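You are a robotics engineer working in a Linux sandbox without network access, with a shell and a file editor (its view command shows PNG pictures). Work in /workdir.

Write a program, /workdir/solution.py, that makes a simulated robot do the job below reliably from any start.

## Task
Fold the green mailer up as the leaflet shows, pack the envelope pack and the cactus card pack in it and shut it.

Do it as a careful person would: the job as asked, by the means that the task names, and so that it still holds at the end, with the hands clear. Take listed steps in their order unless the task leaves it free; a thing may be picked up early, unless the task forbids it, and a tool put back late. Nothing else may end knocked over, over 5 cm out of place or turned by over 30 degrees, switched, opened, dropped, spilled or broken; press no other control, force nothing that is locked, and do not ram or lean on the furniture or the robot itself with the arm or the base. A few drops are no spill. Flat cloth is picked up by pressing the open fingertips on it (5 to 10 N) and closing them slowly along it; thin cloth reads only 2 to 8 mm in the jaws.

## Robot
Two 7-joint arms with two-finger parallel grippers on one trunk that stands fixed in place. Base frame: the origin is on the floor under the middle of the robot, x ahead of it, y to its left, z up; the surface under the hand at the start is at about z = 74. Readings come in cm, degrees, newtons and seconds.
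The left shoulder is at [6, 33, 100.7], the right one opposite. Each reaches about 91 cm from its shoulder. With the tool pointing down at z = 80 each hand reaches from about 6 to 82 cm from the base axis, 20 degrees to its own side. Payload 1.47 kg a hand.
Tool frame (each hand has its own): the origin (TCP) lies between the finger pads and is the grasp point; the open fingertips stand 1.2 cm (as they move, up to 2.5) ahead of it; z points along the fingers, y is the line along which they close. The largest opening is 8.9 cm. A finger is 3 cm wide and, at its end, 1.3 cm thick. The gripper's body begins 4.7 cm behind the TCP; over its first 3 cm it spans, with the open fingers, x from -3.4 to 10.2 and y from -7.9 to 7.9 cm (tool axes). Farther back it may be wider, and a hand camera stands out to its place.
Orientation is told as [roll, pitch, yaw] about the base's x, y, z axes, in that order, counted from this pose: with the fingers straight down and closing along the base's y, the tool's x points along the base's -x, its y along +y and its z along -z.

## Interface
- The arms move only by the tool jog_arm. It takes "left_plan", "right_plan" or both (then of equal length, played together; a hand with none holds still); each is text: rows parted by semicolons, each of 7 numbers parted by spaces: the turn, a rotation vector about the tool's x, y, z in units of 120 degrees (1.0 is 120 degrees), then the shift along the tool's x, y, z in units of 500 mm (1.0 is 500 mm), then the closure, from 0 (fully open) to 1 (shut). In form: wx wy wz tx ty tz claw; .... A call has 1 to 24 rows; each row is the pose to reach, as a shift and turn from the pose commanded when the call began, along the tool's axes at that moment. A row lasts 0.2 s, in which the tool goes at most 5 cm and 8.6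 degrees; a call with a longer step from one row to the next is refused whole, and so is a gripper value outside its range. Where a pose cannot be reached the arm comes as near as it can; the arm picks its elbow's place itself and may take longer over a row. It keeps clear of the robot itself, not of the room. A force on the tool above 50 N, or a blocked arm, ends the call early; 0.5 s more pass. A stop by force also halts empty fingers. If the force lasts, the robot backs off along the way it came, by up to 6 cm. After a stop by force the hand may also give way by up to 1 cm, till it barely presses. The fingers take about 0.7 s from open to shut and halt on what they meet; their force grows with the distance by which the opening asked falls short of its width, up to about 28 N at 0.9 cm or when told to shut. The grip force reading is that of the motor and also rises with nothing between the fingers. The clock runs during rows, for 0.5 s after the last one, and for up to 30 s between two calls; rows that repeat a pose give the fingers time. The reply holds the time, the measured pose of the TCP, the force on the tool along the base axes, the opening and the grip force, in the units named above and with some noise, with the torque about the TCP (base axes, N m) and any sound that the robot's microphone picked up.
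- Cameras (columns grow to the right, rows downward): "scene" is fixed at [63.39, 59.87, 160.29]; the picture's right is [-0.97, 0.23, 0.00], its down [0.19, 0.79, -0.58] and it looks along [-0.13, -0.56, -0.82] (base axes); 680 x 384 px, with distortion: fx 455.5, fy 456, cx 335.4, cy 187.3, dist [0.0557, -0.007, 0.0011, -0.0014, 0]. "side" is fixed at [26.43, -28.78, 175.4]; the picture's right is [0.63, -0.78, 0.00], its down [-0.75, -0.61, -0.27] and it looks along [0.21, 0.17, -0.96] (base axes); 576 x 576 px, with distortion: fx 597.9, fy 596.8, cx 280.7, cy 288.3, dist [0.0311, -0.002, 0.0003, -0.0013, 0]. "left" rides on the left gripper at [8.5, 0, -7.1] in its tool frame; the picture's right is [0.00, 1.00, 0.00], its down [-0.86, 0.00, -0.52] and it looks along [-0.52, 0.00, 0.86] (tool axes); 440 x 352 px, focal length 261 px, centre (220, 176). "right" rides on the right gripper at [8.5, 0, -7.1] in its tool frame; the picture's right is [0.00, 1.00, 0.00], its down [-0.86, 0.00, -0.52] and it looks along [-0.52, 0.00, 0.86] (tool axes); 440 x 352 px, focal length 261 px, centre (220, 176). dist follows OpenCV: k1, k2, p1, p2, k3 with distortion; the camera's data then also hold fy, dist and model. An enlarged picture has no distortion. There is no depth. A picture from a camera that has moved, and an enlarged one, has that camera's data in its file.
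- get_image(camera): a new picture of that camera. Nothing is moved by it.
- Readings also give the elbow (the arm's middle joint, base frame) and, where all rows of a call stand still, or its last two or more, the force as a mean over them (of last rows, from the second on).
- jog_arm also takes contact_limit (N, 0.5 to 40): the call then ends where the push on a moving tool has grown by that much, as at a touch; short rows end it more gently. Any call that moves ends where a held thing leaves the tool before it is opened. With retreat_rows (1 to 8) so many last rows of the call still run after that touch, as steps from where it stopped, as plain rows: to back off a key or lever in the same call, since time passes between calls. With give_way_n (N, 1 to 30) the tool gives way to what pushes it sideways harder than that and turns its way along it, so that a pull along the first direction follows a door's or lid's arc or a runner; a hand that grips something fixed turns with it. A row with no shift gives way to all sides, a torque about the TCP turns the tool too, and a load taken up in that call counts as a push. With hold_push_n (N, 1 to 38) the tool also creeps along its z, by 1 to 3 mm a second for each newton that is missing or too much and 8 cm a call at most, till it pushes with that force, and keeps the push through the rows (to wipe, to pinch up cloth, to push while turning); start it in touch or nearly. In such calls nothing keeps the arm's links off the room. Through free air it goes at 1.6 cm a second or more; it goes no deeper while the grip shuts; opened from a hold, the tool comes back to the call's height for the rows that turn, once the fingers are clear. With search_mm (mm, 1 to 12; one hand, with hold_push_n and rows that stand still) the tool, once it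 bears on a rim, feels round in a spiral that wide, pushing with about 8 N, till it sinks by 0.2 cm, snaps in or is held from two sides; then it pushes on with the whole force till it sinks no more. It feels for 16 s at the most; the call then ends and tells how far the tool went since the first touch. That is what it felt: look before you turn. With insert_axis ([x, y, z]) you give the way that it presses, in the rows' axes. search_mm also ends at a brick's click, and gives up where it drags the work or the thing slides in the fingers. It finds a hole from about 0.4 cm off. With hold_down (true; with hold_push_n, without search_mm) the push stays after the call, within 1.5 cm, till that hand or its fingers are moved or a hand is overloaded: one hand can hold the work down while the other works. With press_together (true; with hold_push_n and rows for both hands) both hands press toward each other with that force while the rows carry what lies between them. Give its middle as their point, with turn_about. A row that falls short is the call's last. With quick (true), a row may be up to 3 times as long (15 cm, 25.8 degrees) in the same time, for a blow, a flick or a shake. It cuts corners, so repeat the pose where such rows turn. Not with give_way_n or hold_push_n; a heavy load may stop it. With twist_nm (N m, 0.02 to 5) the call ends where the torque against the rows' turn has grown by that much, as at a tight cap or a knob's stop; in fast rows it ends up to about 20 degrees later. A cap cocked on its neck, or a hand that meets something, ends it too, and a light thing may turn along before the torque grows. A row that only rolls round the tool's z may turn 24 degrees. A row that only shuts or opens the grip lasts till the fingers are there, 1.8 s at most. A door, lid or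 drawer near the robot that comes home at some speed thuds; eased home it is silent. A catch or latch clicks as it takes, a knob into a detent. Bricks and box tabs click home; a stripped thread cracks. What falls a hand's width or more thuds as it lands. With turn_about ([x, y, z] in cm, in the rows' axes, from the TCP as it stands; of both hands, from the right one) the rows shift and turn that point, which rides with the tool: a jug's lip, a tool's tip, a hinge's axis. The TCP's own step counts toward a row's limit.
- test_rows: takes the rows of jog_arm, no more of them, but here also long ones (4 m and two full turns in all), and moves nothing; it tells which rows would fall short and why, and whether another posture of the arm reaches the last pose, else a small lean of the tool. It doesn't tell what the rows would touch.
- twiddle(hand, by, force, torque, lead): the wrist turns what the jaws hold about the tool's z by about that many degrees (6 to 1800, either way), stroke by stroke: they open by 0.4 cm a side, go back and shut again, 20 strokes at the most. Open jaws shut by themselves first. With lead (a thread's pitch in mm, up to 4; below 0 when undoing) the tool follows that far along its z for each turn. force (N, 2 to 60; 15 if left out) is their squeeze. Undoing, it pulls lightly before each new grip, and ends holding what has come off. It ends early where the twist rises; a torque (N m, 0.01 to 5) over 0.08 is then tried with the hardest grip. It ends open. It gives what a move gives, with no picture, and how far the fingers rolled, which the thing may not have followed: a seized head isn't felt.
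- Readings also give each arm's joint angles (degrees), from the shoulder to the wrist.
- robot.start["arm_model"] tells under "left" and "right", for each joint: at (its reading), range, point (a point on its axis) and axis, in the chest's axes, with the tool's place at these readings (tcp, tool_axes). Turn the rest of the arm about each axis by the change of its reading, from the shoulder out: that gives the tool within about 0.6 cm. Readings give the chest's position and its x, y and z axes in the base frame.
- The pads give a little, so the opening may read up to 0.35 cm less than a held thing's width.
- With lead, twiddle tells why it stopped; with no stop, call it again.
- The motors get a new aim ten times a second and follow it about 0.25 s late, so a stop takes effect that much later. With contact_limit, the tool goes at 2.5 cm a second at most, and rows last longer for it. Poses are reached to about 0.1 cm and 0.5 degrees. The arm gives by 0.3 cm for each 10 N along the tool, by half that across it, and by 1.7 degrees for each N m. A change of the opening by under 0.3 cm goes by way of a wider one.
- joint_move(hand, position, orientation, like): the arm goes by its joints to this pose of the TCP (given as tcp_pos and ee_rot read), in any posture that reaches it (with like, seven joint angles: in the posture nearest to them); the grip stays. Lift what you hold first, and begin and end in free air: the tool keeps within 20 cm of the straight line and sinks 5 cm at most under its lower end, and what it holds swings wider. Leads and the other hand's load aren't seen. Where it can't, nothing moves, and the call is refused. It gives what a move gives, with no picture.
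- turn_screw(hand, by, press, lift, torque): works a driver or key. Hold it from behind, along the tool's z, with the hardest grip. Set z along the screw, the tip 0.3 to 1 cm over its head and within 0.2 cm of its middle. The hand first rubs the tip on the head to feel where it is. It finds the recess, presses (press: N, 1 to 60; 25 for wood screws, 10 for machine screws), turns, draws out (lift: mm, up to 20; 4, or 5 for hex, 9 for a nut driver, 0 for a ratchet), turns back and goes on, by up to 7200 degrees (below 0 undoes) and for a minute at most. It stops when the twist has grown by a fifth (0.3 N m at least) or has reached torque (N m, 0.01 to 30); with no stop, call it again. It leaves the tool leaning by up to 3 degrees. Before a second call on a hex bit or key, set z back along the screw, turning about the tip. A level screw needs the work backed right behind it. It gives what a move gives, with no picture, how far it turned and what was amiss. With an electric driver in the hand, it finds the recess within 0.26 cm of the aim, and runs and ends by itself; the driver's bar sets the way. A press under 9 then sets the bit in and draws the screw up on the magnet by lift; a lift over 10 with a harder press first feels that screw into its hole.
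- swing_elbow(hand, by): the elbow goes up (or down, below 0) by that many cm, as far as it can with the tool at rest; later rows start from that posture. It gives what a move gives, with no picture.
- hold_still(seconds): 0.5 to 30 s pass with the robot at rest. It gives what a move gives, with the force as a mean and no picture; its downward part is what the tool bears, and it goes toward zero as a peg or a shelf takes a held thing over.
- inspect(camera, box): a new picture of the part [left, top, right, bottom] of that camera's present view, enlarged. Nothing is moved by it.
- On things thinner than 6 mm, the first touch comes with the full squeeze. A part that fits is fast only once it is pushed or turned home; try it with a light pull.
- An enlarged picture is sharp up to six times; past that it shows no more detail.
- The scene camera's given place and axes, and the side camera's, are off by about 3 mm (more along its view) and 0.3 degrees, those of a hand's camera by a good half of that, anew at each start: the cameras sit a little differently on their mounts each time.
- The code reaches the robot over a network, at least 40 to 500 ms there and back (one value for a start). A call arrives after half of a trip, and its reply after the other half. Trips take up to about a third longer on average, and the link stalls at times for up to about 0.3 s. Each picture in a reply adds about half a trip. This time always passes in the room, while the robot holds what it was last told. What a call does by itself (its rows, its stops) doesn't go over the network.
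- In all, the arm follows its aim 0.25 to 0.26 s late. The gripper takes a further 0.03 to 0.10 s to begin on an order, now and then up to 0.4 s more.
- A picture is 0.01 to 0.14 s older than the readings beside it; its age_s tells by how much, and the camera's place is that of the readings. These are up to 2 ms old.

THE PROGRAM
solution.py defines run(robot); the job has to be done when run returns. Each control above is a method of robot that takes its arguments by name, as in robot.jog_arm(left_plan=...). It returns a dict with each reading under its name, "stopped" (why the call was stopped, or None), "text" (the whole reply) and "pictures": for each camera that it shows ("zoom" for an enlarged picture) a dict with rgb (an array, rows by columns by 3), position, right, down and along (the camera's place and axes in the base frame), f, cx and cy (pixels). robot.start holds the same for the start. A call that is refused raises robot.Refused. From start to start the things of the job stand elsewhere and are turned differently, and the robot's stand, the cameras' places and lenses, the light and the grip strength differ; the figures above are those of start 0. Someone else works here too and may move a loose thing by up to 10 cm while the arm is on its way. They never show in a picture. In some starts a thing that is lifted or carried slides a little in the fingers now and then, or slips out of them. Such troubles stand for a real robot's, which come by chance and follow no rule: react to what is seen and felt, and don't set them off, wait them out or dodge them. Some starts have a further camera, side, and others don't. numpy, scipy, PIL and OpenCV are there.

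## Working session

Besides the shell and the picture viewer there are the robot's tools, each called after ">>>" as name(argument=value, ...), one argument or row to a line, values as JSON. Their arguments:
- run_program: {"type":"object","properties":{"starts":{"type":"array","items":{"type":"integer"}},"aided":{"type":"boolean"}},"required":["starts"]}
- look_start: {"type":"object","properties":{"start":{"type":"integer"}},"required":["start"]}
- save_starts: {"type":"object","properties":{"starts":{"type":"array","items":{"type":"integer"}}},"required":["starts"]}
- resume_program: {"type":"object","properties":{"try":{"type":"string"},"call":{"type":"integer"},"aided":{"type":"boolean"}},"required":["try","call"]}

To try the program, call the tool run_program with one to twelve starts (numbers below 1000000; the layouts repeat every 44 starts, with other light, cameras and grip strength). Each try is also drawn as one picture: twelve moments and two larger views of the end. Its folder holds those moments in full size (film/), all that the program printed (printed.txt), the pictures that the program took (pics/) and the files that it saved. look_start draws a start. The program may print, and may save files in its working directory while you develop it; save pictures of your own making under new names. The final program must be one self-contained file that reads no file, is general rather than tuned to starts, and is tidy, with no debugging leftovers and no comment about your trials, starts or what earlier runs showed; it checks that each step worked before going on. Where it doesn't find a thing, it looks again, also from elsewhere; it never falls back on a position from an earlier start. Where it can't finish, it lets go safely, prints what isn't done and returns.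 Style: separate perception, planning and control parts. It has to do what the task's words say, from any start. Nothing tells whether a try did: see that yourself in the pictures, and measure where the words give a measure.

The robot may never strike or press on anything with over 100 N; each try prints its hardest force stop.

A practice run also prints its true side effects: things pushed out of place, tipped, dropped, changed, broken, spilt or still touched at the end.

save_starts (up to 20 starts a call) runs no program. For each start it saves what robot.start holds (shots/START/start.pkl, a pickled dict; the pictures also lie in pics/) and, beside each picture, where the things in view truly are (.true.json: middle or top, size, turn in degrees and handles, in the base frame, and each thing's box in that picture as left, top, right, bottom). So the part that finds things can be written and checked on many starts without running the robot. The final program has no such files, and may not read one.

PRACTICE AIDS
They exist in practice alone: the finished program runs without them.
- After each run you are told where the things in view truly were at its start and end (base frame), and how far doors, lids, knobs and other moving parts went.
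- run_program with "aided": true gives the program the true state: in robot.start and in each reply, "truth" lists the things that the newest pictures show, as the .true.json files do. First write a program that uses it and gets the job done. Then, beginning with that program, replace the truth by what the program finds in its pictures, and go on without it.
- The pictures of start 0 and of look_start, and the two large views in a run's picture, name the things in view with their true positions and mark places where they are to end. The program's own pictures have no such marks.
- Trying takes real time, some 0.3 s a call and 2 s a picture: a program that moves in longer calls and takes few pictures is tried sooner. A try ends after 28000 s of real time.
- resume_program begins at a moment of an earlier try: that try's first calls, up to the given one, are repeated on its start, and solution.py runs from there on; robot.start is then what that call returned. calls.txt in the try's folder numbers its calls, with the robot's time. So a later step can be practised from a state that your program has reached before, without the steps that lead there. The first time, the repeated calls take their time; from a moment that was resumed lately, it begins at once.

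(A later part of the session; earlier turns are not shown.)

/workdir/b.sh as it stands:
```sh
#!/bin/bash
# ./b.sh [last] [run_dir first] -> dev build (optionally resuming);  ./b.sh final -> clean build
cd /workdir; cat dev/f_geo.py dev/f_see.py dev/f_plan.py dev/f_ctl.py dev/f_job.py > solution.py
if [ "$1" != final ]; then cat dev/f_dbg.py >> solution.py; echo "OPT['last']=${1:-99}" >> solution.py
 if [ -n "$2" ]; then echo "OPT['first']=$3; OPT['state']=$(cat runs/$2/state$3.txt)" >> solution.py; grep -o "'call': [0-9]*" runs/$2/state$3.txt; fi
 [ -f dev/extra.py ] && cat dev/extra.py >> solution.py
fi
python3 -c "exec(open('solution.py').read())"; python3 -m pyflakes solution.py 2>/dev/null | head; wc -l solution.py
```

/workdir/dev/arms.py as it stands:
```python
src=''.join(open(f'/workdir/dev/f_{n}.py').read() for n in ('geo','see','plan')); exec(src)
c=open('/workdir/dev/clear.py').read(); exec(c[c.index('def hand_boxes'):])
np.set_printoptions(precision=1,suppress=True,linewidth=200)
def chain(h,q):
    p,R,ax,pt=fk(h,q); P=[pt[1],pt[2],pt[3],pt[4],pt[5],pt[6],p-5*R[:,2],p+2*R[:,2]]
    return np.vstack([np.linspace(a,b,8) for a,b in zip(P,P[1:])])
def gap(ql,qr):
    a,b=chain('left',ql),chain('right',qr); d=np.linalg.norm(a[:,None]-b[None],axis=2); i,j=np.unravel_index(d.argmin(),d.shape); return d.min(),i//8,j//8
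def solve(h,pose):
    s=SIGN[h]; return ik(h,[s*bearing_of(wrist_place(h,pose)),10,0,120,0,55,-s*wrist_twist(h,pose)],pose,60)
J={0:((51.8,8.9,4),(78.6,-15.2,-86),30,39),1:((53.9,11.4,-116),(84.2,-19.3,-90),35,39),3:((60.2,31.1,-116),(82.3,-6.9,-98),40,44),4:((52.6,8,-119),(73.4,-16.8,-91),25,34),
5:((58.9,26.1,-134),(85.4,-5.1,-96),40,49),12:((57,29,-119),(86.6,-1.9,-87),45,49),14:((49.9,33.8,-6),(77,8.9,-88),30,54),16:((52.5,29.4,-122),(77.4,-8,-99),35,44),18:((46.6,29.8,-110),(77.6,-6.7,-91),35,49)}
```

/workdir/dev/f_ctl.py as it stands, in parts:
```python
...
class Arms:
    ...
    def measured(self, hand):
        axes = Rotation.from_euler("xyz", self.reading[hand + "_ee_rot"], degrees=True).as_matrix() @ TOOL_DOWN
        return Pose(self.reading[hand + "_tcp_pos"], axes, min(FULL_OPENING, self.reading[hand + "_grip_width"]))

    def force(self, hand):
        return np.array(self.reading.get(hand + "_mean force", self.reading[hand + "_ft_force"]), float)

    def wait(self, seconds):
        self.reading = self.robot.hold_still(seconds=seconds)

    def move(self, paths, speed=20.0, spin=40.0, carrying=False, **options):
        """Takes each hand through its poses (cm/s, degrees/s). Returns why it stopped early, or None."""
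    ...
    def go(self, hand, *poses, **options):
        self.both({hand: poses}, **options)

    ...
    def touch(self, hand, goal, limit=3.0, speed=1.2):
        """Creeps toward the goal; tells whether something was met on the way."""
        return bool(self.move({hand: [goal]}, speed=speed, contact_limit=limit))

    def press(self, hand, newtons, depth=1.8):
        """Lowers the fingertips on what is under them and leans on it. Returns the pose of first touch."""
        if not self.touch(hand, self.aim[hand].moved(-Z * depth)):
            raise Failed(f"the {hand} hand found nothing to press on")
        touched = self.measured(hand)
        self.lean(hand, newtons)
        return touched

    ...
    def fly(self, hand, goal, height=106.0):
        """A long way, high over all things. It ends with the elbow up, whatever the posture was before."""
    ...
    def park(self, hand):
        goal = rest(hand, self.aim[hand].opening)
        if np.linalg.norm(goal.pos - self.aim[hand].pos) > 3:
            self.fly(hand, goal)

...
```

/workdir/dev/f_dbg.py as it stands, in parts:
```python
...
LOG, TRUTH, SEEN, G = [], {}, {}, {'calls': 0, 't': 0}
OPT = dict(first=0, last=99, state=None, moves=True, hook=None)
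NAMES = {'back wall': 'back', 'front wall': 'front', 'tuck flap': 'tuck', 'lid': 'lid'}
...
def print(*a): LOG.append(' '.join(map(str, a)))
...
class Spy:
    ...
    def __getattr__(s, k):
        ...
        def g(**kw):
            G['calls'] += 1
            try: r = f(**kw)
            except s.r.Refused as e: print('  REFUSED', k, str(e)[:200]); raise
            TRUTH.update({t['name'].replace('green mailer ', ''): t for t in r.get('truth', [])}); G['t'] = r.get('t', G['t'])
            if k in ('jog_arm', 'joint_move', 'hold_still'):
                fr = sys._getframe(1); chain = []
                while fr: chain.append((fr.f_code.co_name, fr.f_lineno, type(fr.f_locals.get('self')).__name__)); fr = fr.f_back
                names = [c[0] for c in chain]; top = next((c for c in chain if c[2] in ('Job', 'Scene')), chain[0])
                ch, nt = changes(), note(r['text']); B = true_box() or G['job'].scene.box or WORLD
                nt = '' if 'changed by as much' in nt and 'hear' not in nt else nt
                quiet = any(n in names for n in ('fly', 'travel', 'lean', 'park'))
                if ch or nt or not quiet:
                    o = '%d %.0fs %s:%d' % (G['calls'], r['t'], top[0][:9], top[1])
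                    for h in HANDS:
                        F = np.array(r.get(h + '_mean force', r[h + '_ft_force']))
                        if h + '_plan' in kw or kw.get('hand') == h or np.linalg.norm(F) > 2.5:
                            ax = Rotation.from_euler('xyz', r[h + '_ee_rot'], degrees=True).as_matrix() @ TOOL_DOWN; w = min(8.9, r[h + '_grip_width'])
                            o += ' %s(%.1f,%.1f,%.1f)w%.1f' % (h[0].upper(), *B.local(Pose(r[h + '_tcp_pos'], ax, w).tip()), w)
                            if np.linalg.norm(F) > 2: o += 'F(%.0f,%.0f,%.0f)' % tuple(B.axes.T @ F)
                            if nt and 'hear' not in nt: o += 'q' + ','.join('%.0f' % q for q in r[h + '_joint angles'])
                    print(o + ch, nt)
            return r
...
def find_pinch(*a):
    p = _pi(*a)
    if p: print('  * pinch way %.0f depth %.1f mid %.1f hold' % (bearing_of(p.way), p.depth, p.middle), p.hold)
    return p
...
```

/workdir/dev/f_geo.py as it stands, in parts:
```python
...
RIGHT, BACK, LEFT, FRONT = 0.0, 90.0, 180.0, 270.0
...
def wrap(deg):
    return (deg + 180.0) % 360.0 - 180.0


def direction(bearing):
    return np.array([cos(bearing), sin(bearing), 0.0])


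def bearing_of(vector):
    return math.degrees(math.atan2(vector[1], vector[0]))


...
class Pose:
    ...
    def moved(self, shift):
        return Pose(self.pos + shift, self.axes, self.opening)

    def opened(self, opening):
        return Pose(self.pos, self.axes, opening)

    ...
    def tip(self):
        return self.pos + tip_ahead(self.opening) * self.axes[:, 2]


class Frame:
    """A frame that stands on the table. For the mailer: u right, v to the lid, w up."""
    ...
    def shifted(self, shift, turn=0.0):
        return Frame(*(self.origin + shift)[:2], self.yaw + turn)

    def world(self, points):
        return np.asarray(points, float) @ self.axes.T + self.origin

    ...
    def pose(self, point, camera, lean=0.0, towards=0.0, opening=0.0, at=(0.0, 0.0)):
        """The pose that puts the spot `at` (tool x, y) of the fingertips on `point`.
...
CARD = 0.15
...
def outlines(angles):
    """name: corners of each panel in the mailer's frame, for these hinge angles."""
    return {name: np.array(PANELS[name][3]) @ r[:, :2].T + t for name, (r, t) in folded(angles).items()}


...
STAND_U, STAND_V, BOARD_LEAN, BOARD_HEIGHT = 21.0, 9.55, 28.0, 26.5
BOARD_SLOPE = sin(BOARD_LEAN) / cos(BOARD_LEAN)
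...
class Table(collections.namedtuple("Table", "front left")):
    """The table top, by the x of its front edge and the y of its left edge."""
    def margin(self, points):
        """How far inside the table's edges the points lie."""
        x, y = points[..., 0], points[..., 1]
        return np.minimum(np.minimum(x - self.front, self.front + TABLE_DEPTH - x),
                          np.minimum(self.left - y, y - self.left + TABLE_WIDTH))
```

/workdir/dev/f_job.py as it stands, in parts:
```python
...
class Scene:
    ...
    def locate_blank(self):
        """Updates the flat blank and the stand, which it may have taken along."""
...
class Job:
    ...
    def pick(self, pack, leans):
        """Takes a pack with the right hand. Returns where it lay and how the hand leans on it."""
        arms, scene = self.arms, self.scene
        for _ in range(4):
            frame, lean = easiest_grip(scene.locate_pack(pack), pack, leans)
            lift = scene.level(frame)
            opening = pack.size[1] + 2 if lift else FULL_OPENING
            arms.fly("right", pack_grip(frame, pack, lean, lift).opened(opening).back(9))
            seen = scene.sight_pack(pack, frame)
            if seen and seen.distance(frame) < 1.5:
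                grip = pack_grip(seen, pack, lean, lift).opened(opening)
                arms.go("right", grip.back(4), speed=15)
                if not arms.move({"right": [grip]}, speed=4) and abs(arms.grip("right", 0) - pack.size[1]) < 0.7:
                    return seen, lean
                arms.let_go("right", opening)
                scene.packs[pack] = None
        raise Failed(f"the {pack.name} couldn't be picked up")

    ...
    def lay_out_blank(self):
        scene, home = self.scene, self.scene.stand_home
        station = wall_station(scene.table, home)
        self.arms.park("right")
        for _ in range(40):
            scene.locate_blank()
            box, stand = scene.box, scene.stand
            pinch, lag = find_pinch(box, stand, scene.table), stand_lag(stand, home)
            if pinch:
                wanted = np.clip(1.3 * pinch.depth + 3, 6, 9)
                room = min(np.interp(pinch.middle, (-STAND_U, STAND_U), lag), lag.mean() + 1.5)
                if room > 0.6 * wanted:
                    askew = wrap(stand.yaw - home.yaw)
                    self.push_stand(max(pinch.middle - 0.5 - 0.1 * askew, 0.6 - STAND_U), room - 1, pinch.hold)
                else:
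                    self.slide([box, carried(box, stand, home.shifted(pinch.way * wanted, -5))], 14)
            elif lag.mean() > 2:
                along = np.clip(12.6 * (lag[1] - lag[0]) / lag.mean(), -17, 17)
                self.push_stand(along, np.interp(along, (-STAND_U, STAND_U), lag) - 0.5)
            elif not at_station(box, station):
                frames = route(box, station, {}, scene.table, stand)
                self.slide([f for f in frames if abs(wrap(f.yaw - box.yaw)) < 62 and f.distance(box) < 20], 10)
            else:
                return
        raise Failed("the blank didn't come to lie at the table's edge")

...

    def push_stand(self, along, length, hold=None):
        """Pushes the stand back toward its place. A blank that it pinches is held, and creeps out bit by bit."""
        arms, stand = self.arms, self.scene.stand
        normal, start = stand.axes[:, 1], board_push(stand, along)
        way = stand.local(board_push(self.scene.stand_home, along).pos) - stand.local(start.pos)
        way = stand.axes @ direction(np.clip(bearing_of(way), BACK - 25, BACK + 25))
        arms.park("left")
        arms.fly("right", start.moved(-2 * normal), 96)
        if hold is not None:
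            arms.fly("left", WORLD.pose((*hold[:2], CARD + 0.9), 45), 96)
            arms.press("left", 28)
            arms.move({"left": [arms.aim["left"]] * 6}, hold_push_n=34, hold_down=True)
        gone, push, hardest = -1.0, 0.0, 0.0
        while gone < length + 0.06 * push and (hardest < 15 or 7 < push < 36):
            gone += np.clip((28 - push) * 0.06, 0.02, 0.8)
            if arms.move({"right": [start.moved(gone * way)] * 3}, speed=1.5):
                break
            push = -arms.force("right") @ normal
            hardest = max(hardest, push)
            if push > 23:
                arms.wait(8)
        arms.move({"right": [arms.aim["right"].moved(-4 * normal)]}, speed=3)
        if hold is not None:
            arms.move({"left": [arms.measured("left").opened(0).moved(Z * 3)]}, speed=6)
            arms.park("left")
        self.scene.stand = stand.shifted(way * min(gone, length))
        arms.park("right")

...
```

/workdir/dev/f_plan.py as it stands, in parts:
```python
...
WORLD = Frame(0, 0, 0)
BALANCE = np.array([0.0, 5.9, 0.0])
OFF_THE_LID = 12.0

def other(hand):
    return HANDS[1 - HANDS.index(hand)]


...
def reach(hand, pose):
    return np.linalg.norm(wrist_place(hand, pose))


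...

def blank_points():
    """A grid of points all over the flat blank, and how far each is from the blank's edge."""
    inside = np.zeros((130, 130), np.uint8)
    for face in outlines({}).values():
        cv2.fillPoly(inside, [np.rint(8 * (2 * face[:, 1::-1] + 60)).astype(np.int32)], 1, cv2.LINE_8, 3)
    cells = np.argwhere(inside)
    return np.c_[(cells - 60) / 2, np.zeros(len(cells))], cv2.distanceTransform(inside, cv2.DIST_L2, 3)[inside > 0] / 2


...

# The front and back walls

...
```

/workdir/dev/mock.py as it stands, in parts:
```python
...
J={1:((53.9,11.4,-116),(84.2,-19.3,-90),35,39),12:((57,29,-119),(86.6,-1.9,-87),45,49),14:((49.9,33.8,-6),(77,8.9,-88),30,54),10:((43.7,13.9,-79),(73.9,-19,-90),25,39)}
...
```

View /workdir/v/pz.png

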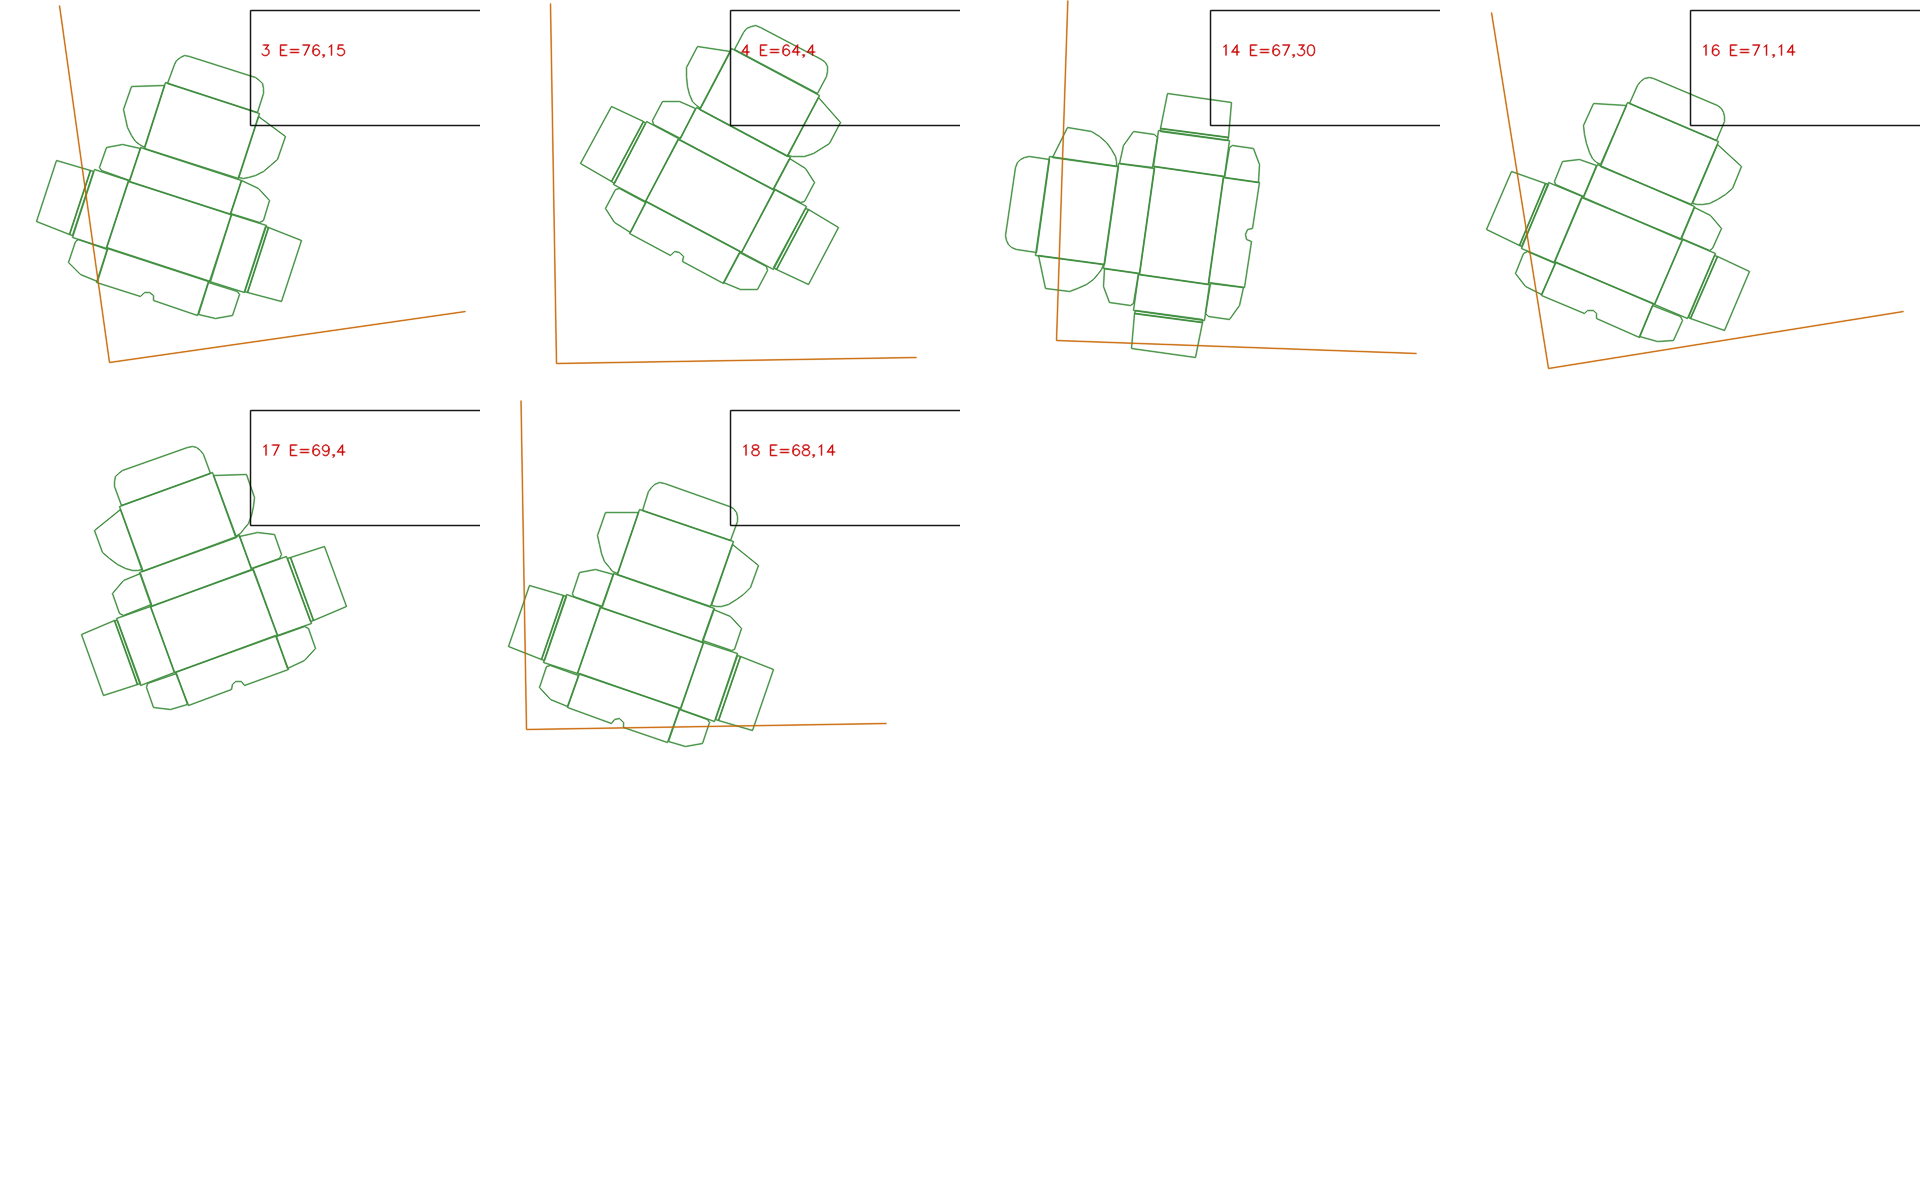

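```bash
cd /workdir && cp dev/f_job.py dev/old_job_048.py && cp dev/f_plan.py dev/old_plan_048.py && python3 - <<'E'
import re
p=open('dev/f_plan.py').read()
a=p.index('def blank_points():'); b=p.index('# The front and back walls')
p=p[:a]+'''def blank_inset():
    """For each half centimetre of a square around the flat blank: how far inside the blank's edge it is."""
    inside = np.zeros((161, 161), np.uint8)
    for face in outlines({}).values():
        cv2.fillPoly(inside, [np.rint(8 * (2 * face[:, 1::-1] + 80)).astype(np.int32)], 1, cv2.LINE_8, 3)
    return cv2.distanceTransform(inside, cv2.DIST_L2, 3) / 2


Pinch = collections.namedtuple("Pinch", "way depth stop hold")


def find_pinch(box, stand, table):
    """How the blank gets out from between the stand's foot and its board, or None if it isn't in there.

    Gives the way and the distance to pull, and two poses in line with the pinch:
    of the finger that holds the board back, and of the finger that pulls the blank.
    """
    inset = blank_inset()
    cells = np.argwhere(inset)
    points = box.world(np.c_[(cells - 80) / 2, np.zeros(len(cells))])
    local = stand.local(points)
    under = local[(abs(local[:, 1] + STAND_V) < 0.4) & (abs(local[:, 0]) < STAND_U + 0.5)]
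    if not len(under):
        return None
    middle = np.array([(under[:, 0].min() + under[:, 0].max()) / 2, -STAND_V, 0])
    options = []
    for slant in range(-10, 23, 4):
        way = direction(FRONT - slant)
        travel = (local[:, 1] + STAND_V) / -way[1]
        depth = max(0, travel[abs(local[:, 0] + travel * way[0]) < STAND_U + 0.5].max())
        along, aside = ((local - middle) @ axis for axis in (way, np.cross(Z, way)))
        slid = cells + np.rint(7 * (box.axes.T @ stand.axes @ way)[:2]).astype(int)
        cost = (2 * abs(aside) + 0.3 * abs(along - 25) + 4 * np.maximum(22 - along, 0)
                + 10 * np.maximum(2.2 - np.minimum(inset[tuple(cells.T)], inset[tuple(slid.T)]), 0)
                + 10 * np.maximum(2.5 - table.margin(points + 6 * stand.axes @ way), 0))
        stop = board_push(stand, max(middle[0] + STOP_HEIGHT * BOARD_SLOPE * way[0] / way[1], 1.7 - STAND_U))
        hold = WORLD.pose((*points[cost.argmin(), :2], CARD), 45)
        options.append((depth + cost.min() - slant / 10, Pinch(stand.axes @ way, depth, stop, hold)))
    return min(options, key=lambda option: option[0])[1]


def stand_lag(stand, home):
    """How far the left and the right end of the board have come forward from their places."""
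    return -STAND_V - home.local(stand.world([(-STAND_U, -STAND_V, 0), (STAND_U, -STAND_V, 0)]))[:, 1]


def board_push(stand, along):
    """The right hand's shut fingers on the board. The hand lies back to its shoulder, clear of the left arm."""
    spot = (along - 0.5, STOP_HEIGHT * BOARD_SLOPE - STAND_V - 1.0, STOP_HEIGHT)
    return stand.pose(spot, BACK + 40, 62, FRONT + 40)


'''+p[b:]
p=p.replace("OFF_THE_LID = 12.0","OFF_THE_LID, STOP_HEIGHT = 12.0, 5.0")
open('dev/f_plan.py','w').write(p)
j=open('dev/f_job.py').read()
a=j.index("        for _ in range(40):\n            scene.locate_blank()"); b=j.index("            elif lag.mean() > 2:")
j=j[:a]+'''        for _ in range(20):
            scene.locate_blank()
            box, stand = scene.box, scene.stand
            pinch, lag = find_pinch(box, stand, scene.table), stand_lag(stand, home)
            if pinch:
                self.pull_out(pinch)
'''+j[b:]
a=j.index("    def push_stand("); b=j.index("    # The front and back walls")
j=j[:a]+'''    def pull_out(self, pinch):
        """Holds the stand back with one hand and draws the blank out with the other. It comes only bit by bit."""
        arms = self.arms
        arms.park("left")
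        arms.fly("right", pinch.stop.moved(2 * pinch.way), 96)
        arms.go("right", pinch.stop, speed=3)
        arms.fly("left", pinch.hold.moved(Z * 0.9), 96)
        arms.press("left", 28)
        gone = 0.0
        for _ in range(30):
            step = np.clip(0.06 * (23 + arms.force("left") @ pinch.way), 0.03, 0.6)
            gone += step
            if gone > min(pinch.depth + 4, 8) or arms.move({"left": [arms.aim["left"].moved(step * pinch.way)] * 4},
                                                           hold_push_n=37, hold_down=True):
                break
            if step < 0.45:
                arms.wait(5)
        arms.move({"left": [arms.measured("left").opened(0).moved(-pinch.way + Z * 3)]}, speed=4)
        arms.park("left")
        arms.go("right", arms.aim["right"].moved(4 * pinch.way), speed=6)
        arms.park("right")

    def push_stand(self, along, length):
        """Pushes the stand back toward its place."""
        arms, stand = self.arms, self.scene.stand
        normal, start = stand.axes[:, 1], board_push(stand, along)
        arms.park("left")
        arms.fly("right", start.moved(-2 * normal), 96)
        arms.touch("right", start.moved(length * normal), limit=8, speed=2)
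        arms.move({"right": [arms.aim["right"].moved(-4 * normal)]}, speed=6)
        self.scene.stand = stand.shifted(length * normal)
        arms.park("right")

'''+j[b:]
j=j.replace('if not arms.move({"right": [grip]}, speed=4) and','if not arms.touch("right", grip, speed=2.5) and')
open('dev/f_job.py','w').write(j)
d=open('dev/f_dbg.py').read()
d=d.replace("""print('  * pinch way %.0f depth %.1f mid %.1f hold' % (bearing_of(p.way), p.depth, p.middle), p.hold)""","""print('  * pinch t=%.0f way %.0f depth %.1f stop' % (G['t'], bearing_of(p.way), p.depth), p.stop.tip(), 'hold', p.hold.tip())""")
open('dev/f_dbg.py','w').write(d)
E
cat > dev/pz2.py <<'E'
exec(open('/workdir/dev/arms.py').read())
for s,(b,st,e,L) in J.items():
    box,stand,tb=Frame(*b),Frame(*st),Table(e,L)
    for k in range(3):
        p=find_pinch(box,stand,tb)
        if not p: break
        rl,rr=solve('left',p.hold),solve('right',p.stop)
        ql,qr=rl[0],rr[0]
        print(s,'way %.0f (slant %.0f) depth %.1f'%(bearing_of(p.way),wrap(stand.yaw+270-bearing_of(p.way)),p.depth),'stop',stand.local(p.stop.tip()),'hold',box.local(p.hold.tip())[:2],'dist %.0f'%np.linalg.norm(p.hold.pos-p.stop.pos),'reach %.0f %.0f'%(reach('left',p.hold),reach('right',p.stop)),'gap %.1f'%gap(ql,qr)[0],np.array(qr))
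        box=box.shifted(p.way*max(3,p.depth/2.2))
E
python3 dev/pz2.py; cat dev/mock.py | head -40
```

```text
0 way 162 (slant 22) depth 2.7 stop [-19.8  -7.9   5. ] hold [-8.   4.5] dist 27 reach 43 51 gap 22.2 [-12.9  67.9  52.8 106.8   4.7 -32.6 -58.4]
1 way 158 (slant 22) depth 6.2 stop [-15.9  -7.9   5. ] hold [ 5.5 -0. ] dist 26 reach 53 55 gap 20.5 [-20.7  73.1  58.2  98.4  11.3 -25.  -71.9]
1 way 158 (slant 22) depth 3.2 stop [-16.9  -7.9   5. ] hold [4.5 2.5] dist 26 reach 52 55 gap 20.6 [-18.4  72.4  56.2  97.4   9.6 -25.2 -68.2]
1 way 158 (slant 22) depth 0.2 stop [-19.8  -7.9   5. ] hold [1. 4.] dist 26 reach 51 56 gap 22.0 [-11.9  70.6  50.7  94.4   5.8 -25.5 -58.8]
3 way 150 (slant 22) depth 6.7 stop [-18.5  -7.9   5. ] hold [ 7.5 -3.5] dist 26 reach 48 61 gap 23.7 [ 34.2  68.5  -2.4  72.2   0.2 -22.6   2.4]
3 way 150 (slant 22) depth 3.7 stop [-19.8  -7.9   5. ] hold [ 6. -1.] dist 26 reach 48 62 gap 24.1 [ 36.1  70.2  -4.7  68.7   0.3 -20.8   4.8]
3 way 150 (slant 22) depth 0.7 stop [-19.8  -7.9   5. ] hold [6. 2.] dist 26 reach 48 62 gap 24.2 [ 36.1  70.2  -4.7  68.7   0.3 -20.8   4.8]
4 way 157 (slant 22) depth 17.3 stop [-11.6  -7.9   5. ] hold [ 7.5 -6.5] dist 24 reach 47 44 gap 19.8 [-31.3  70.9  62.4 124.2   8.2 -41.9 -70.6]
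4 way 157 (slant 22) depth 9.4 stop [-14.1  -7.9   5. ] hold [ 5.  -2.5] dist 26 reach 43 45 gap 21.7 [-22.5  64.9  54.6 121.9   3.6 -42.4 -57.2]
4 way 157 (slant 22) depth 5.1 stop [-15.2  -7.9   5. ] hold [3.5 1.5] dist 26 reach 42 45 gap 22.0 [-18.7  62.8  51.3 120.7   2.3 -42.6 -52.3]
5 way 152 (slant 22) depth 6.9 stop [-13.4  -7.9   5. ] hold [6. 0.] dist 27 reach 50 61 gap 24.1 [ 20.8  68.9  14.7  73.1  -0.9 -22.3 -14.9]
5 way 152 (slant 22) depth 3.8 stop [-15.8  -7.9   5. ] hold [3. 2.] dist 26 reach 50 63 gap 23.7 [ 25.6  71.4   9.8  66.9  -0.6 -19.6 -10.1]
5 way 152 (slant 22) depth 0.8 stop [-18.   -7.9   5. ] hold [0.5 3.5] dist 26 reach 50 64 gap 23.7 [ 29.5  74.4   5.7  60.3  -0.3 -16.5  -5.9]
12 way 161 (slant 22) depth 7.5 stop [-15.8  -7.9   5. ] hold [8.  0.5] dist 25 reach 49 63 gap 22.2 [ 14.2  74.9  33.6  67.1   1.6 -15.8 -38.4]
12 way 161 (slant 22) depth 4.1 stop [-16.7  -7.9   5. ] hold [6.5 4. ] dist 24 reach 49 63 gap 21.9 [ 16.1  75.4  31.9  65.    1.3 -15.1 -36.4]
12 way 161 (slant 22) depth 1.1 stop [-19.4  -7.9   5. ] hold [4. 5.] dist 25 reach 48 65 gap 22.4 [ 21.8  77.7  27.   57.9   0.7 -12.6 -30.7]
14 way 160 (slant 22) depth 4.5 stop [-19.1  -7.9   5. ] hold [-7.5  2.5] dist 27 reach 37 64 gap 24.2 [ 48.2  74.9  -7.8  59.6   0.4 -16.1   8.2]
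14 way 160 (slant 22) depth 1.5 stop [-19.4  -7.9   5. ] hold [-4.5  2. ] dist 27 reach 37 64 gap 24.1 [ 48.5  75.3  -8.2  58.7   0.4 -15.6   8.6]
16 way 153 (slant 18) depth 5.1 stop [-18.   -7.9   5. ] hold [ 7.5 -0. ] dist 26 reach 44 57 gap 22.6 [ 40.9  60.9  -9.9  89.1   0.8 -31.2   9.3]
16 way 149 (slant 22) depth 2.1 stop [-18.5  -7.9   5. ] hold [5.  2.5] dist 26 reach 44 57 gap 23.7 [ 41.9  61.5 -10.9  87.9   0.9 -30.5  10.3]
18 way 157 (slant 22) depth 2.3 stop [-19.8  -7.9   5. ] hold [6. 1.] dist 26 reach 41 56 gap 23.7 [ 26.2  60.2  12.6  91.1  -1.  -32.1 -11.8]
"""Dry run of solution.py on a kinematic mock (catches code errors, too-long rows, far or twisted poses)."""
import os,sys,json,glob
os.makedirs('/tmp/mock',exist_ok=True); src=open('/workdir/solution.py').read(); os.chdir('/tmp/mock'); exec(src)
OPT['state']=None; OPT['first']=0; OPT['last']=99
class R:
    class Refused(Exception): pass
    def __init__(s):
        s.p={h:WORLD.pose((44,-SIGN[h]*15,26),180,opening=8.9) for h in HANDS}; s.t=0; s.F={h:0 for h in HANDS}; s.start=s.r(); s.warn=set()
    def r(s,stop=None):
        d={'t':s.t,'stopped':stop,'text':'heard: click, click' if any(f.f_code.co_name=='latch' for f in frames()) else '','pictures':{}}
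        names=[f.f_code.co_name for f in frames()]
        for h,p in s.p.items():
            w=p.opening if p.opening>.05 else 5.6 if h=='right' and ('pick' in names or 'carry' in names) else .2
            d.update({h+'_tcp_pos':list(p.pos),h+'_ee_rot':list(Rotation.from_matrix(p.axes@TOOL_DOWN).as_euler('xyz',degrees=True)),h+'_grip_width':w,h+'_grasp_force':0,h+'_ft_force':[0,0,0],h+'_torque':[0,0,0],h+'_joint angles':[0]*6+[-SIGN[h]*wrist_twist(h,p)]})
        return d
    def chk(s,h,p):
        d,tw=np.linalg.norm(wrist_place(h,p)),wrist_twist(h,p)
        if d>68 or abs(tw)>150:
            f=next(f for f in frames() if type(f.f_locals.get('self')).__name__ in('Job','Scene')); k=(f.f_code.co_name,f.f_lineno,h)
            if k not in s.warn: s.warn.add(k); builtins.print('  warn',*k,'reach %.0f twist %.0f'%(d,tw))
    def jog_arm(s,**k):
        for h in HANDS:
            if h+'_plan' in k:
                a=last=s.p[h]; rows=k[h+'_plan'].split(';'); assert len(rows)<=24
                for row in rows:
                    v=np.array(row.split(),float); p=Pose(a.pos+a.axes@v[3:6]*50,a.axes@Rotation.from_rotvec(v[:3]*120,degrees=True).as_matrix(),8.9*(1-v[6]))
                    assert np.linalg.norm(p.pos-last.pos)<5 and turn_between(p.axes,last.axes)<8.6; last=p; s.chk(h,p)
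                s.p[h]=p
        s.t+=.2*len(rows)+.5
        return s.r('contact' if 'contact_limit' in k else None)
    def joint_move(s,hand,position,orientation,like):
        s.p[hand]=Pose(position,Rotation.from_euler('xyz',orientation,degrees=True).as_matrix()@TOOL_DOWN,s.p[hand].opening); s.t+=4; s.chk(hand,s.p[hand]); return s.r()
    def hold_still(s,seconds): s.t+=seconds; return s.r()
def frames():
    f=sys._getframe(1)
    while f: yield f; f=f.f_back
J={1:((53.9,11.4,-116),(84.2,-19.3,-90),35,39),12:((57,29,-119),(86.6,-1.9,-87),45,49),14:((49.9,33.8,-6),(77,8.9,-88),30,54),10:((43.7,13.9,-79),(73.9,-19,-90),25,39)}
Scene.view=lambda s,h:h
for n,(b,st,e,L) in J.items():
    LOG.clear(); G.update(calls=0,pulled=0); sc=lambda:G['job'].scene
```

```bash
cd /workdir && python3 - <<'E'
d=open('dev/f_dbg.py').read()
d=d.replace("            G['calls'] += 1\n            try: r = f(**kw)","            G['calls'] += 1\n            if G['t'] > OPT['tmax']: raise TimeoutError('dev time limit')\n            try: r = f(**kw)")
d=d.replace("moves=True, hook=None)","moves=True, hook=None, tmax=2500)")
open('dev/f_dbg.py','w').write(d)
E
tail -22 dev/mock.py; echo "OPT['tmax']=700" > dev/extra.py; ./b.sh 2
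```

```text
        return s.r('contact' if 'contact_limit' in k else None)
    def joint_move(s,hand,position,orientation,like):
        s.p[hand]=Pose(position,Rotation.from_euler('xyz',orientation,degrees=True).as_matrix()@TOOL_DOWN,s.p[hand].opening); s.t+=4; s.chk(hand,s.p[hand]); return s.r()
    def hold_still(s,seconds): s.t+=seconds; return s.r()
def frames():
    f=sys._getframe(1)
    while f: yield f; f=f.f_back
J={1:((53.9,11.4,-116),(84.2,-19.3,-90),35,39),12:((57,29,-119),(86.6,-1.9,-87),45,49),14:((49.9,33.8,-6),(77,8.9,-88),30,54),10:((43.7,13.9,-79),(73.9,-19,-90),25,39)}
Scene.view=lambda s,h:h
for n,(b,st,e,L) in J.items():
    LOG.clear(); G.update(calls=0,pulled=0); sc=lambda:G['job'].scene
    find_table=lambda v:Table(e,L); find_blank=lambda v:sc().box or Frame(*b)
    def find_stand(v,t,g,s):
        if sc().stand and _pi(Frame(*b),Frame(*st),t) and G['pulled']==0 and sc().box.distance(Frame(*b))>1: G['pulled']=1; return Frame(*st).shifted(sc().box.origin-Frame(*b).origin)
        return sc().stand or Frame(*st)
    fit_mailer=lambda v,g,a,u,*s,**k:(g,dict(a),0.)
    def find_pack(v,p,*a,**k):
        names=[f.f_code.co_name for f in frames()]
        if 'set_down' in names: return next(f for f in frames() if f.f_code.co_name=='set_down').f_locals['place']
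        return sc().packs.get(p) or Frame(e+10+15*PACKS.index(p),L-55 if 'bring_box' not in names else -28,30)
    has_moved=lambda *a:False
    r=R(); builtins.print('layout',n); run(r); builtins.print('  calls',G['calls'],'t=%.0f'%r.t,[l for l in LOG if l.startswith('!!')])
1557 solution.py
```

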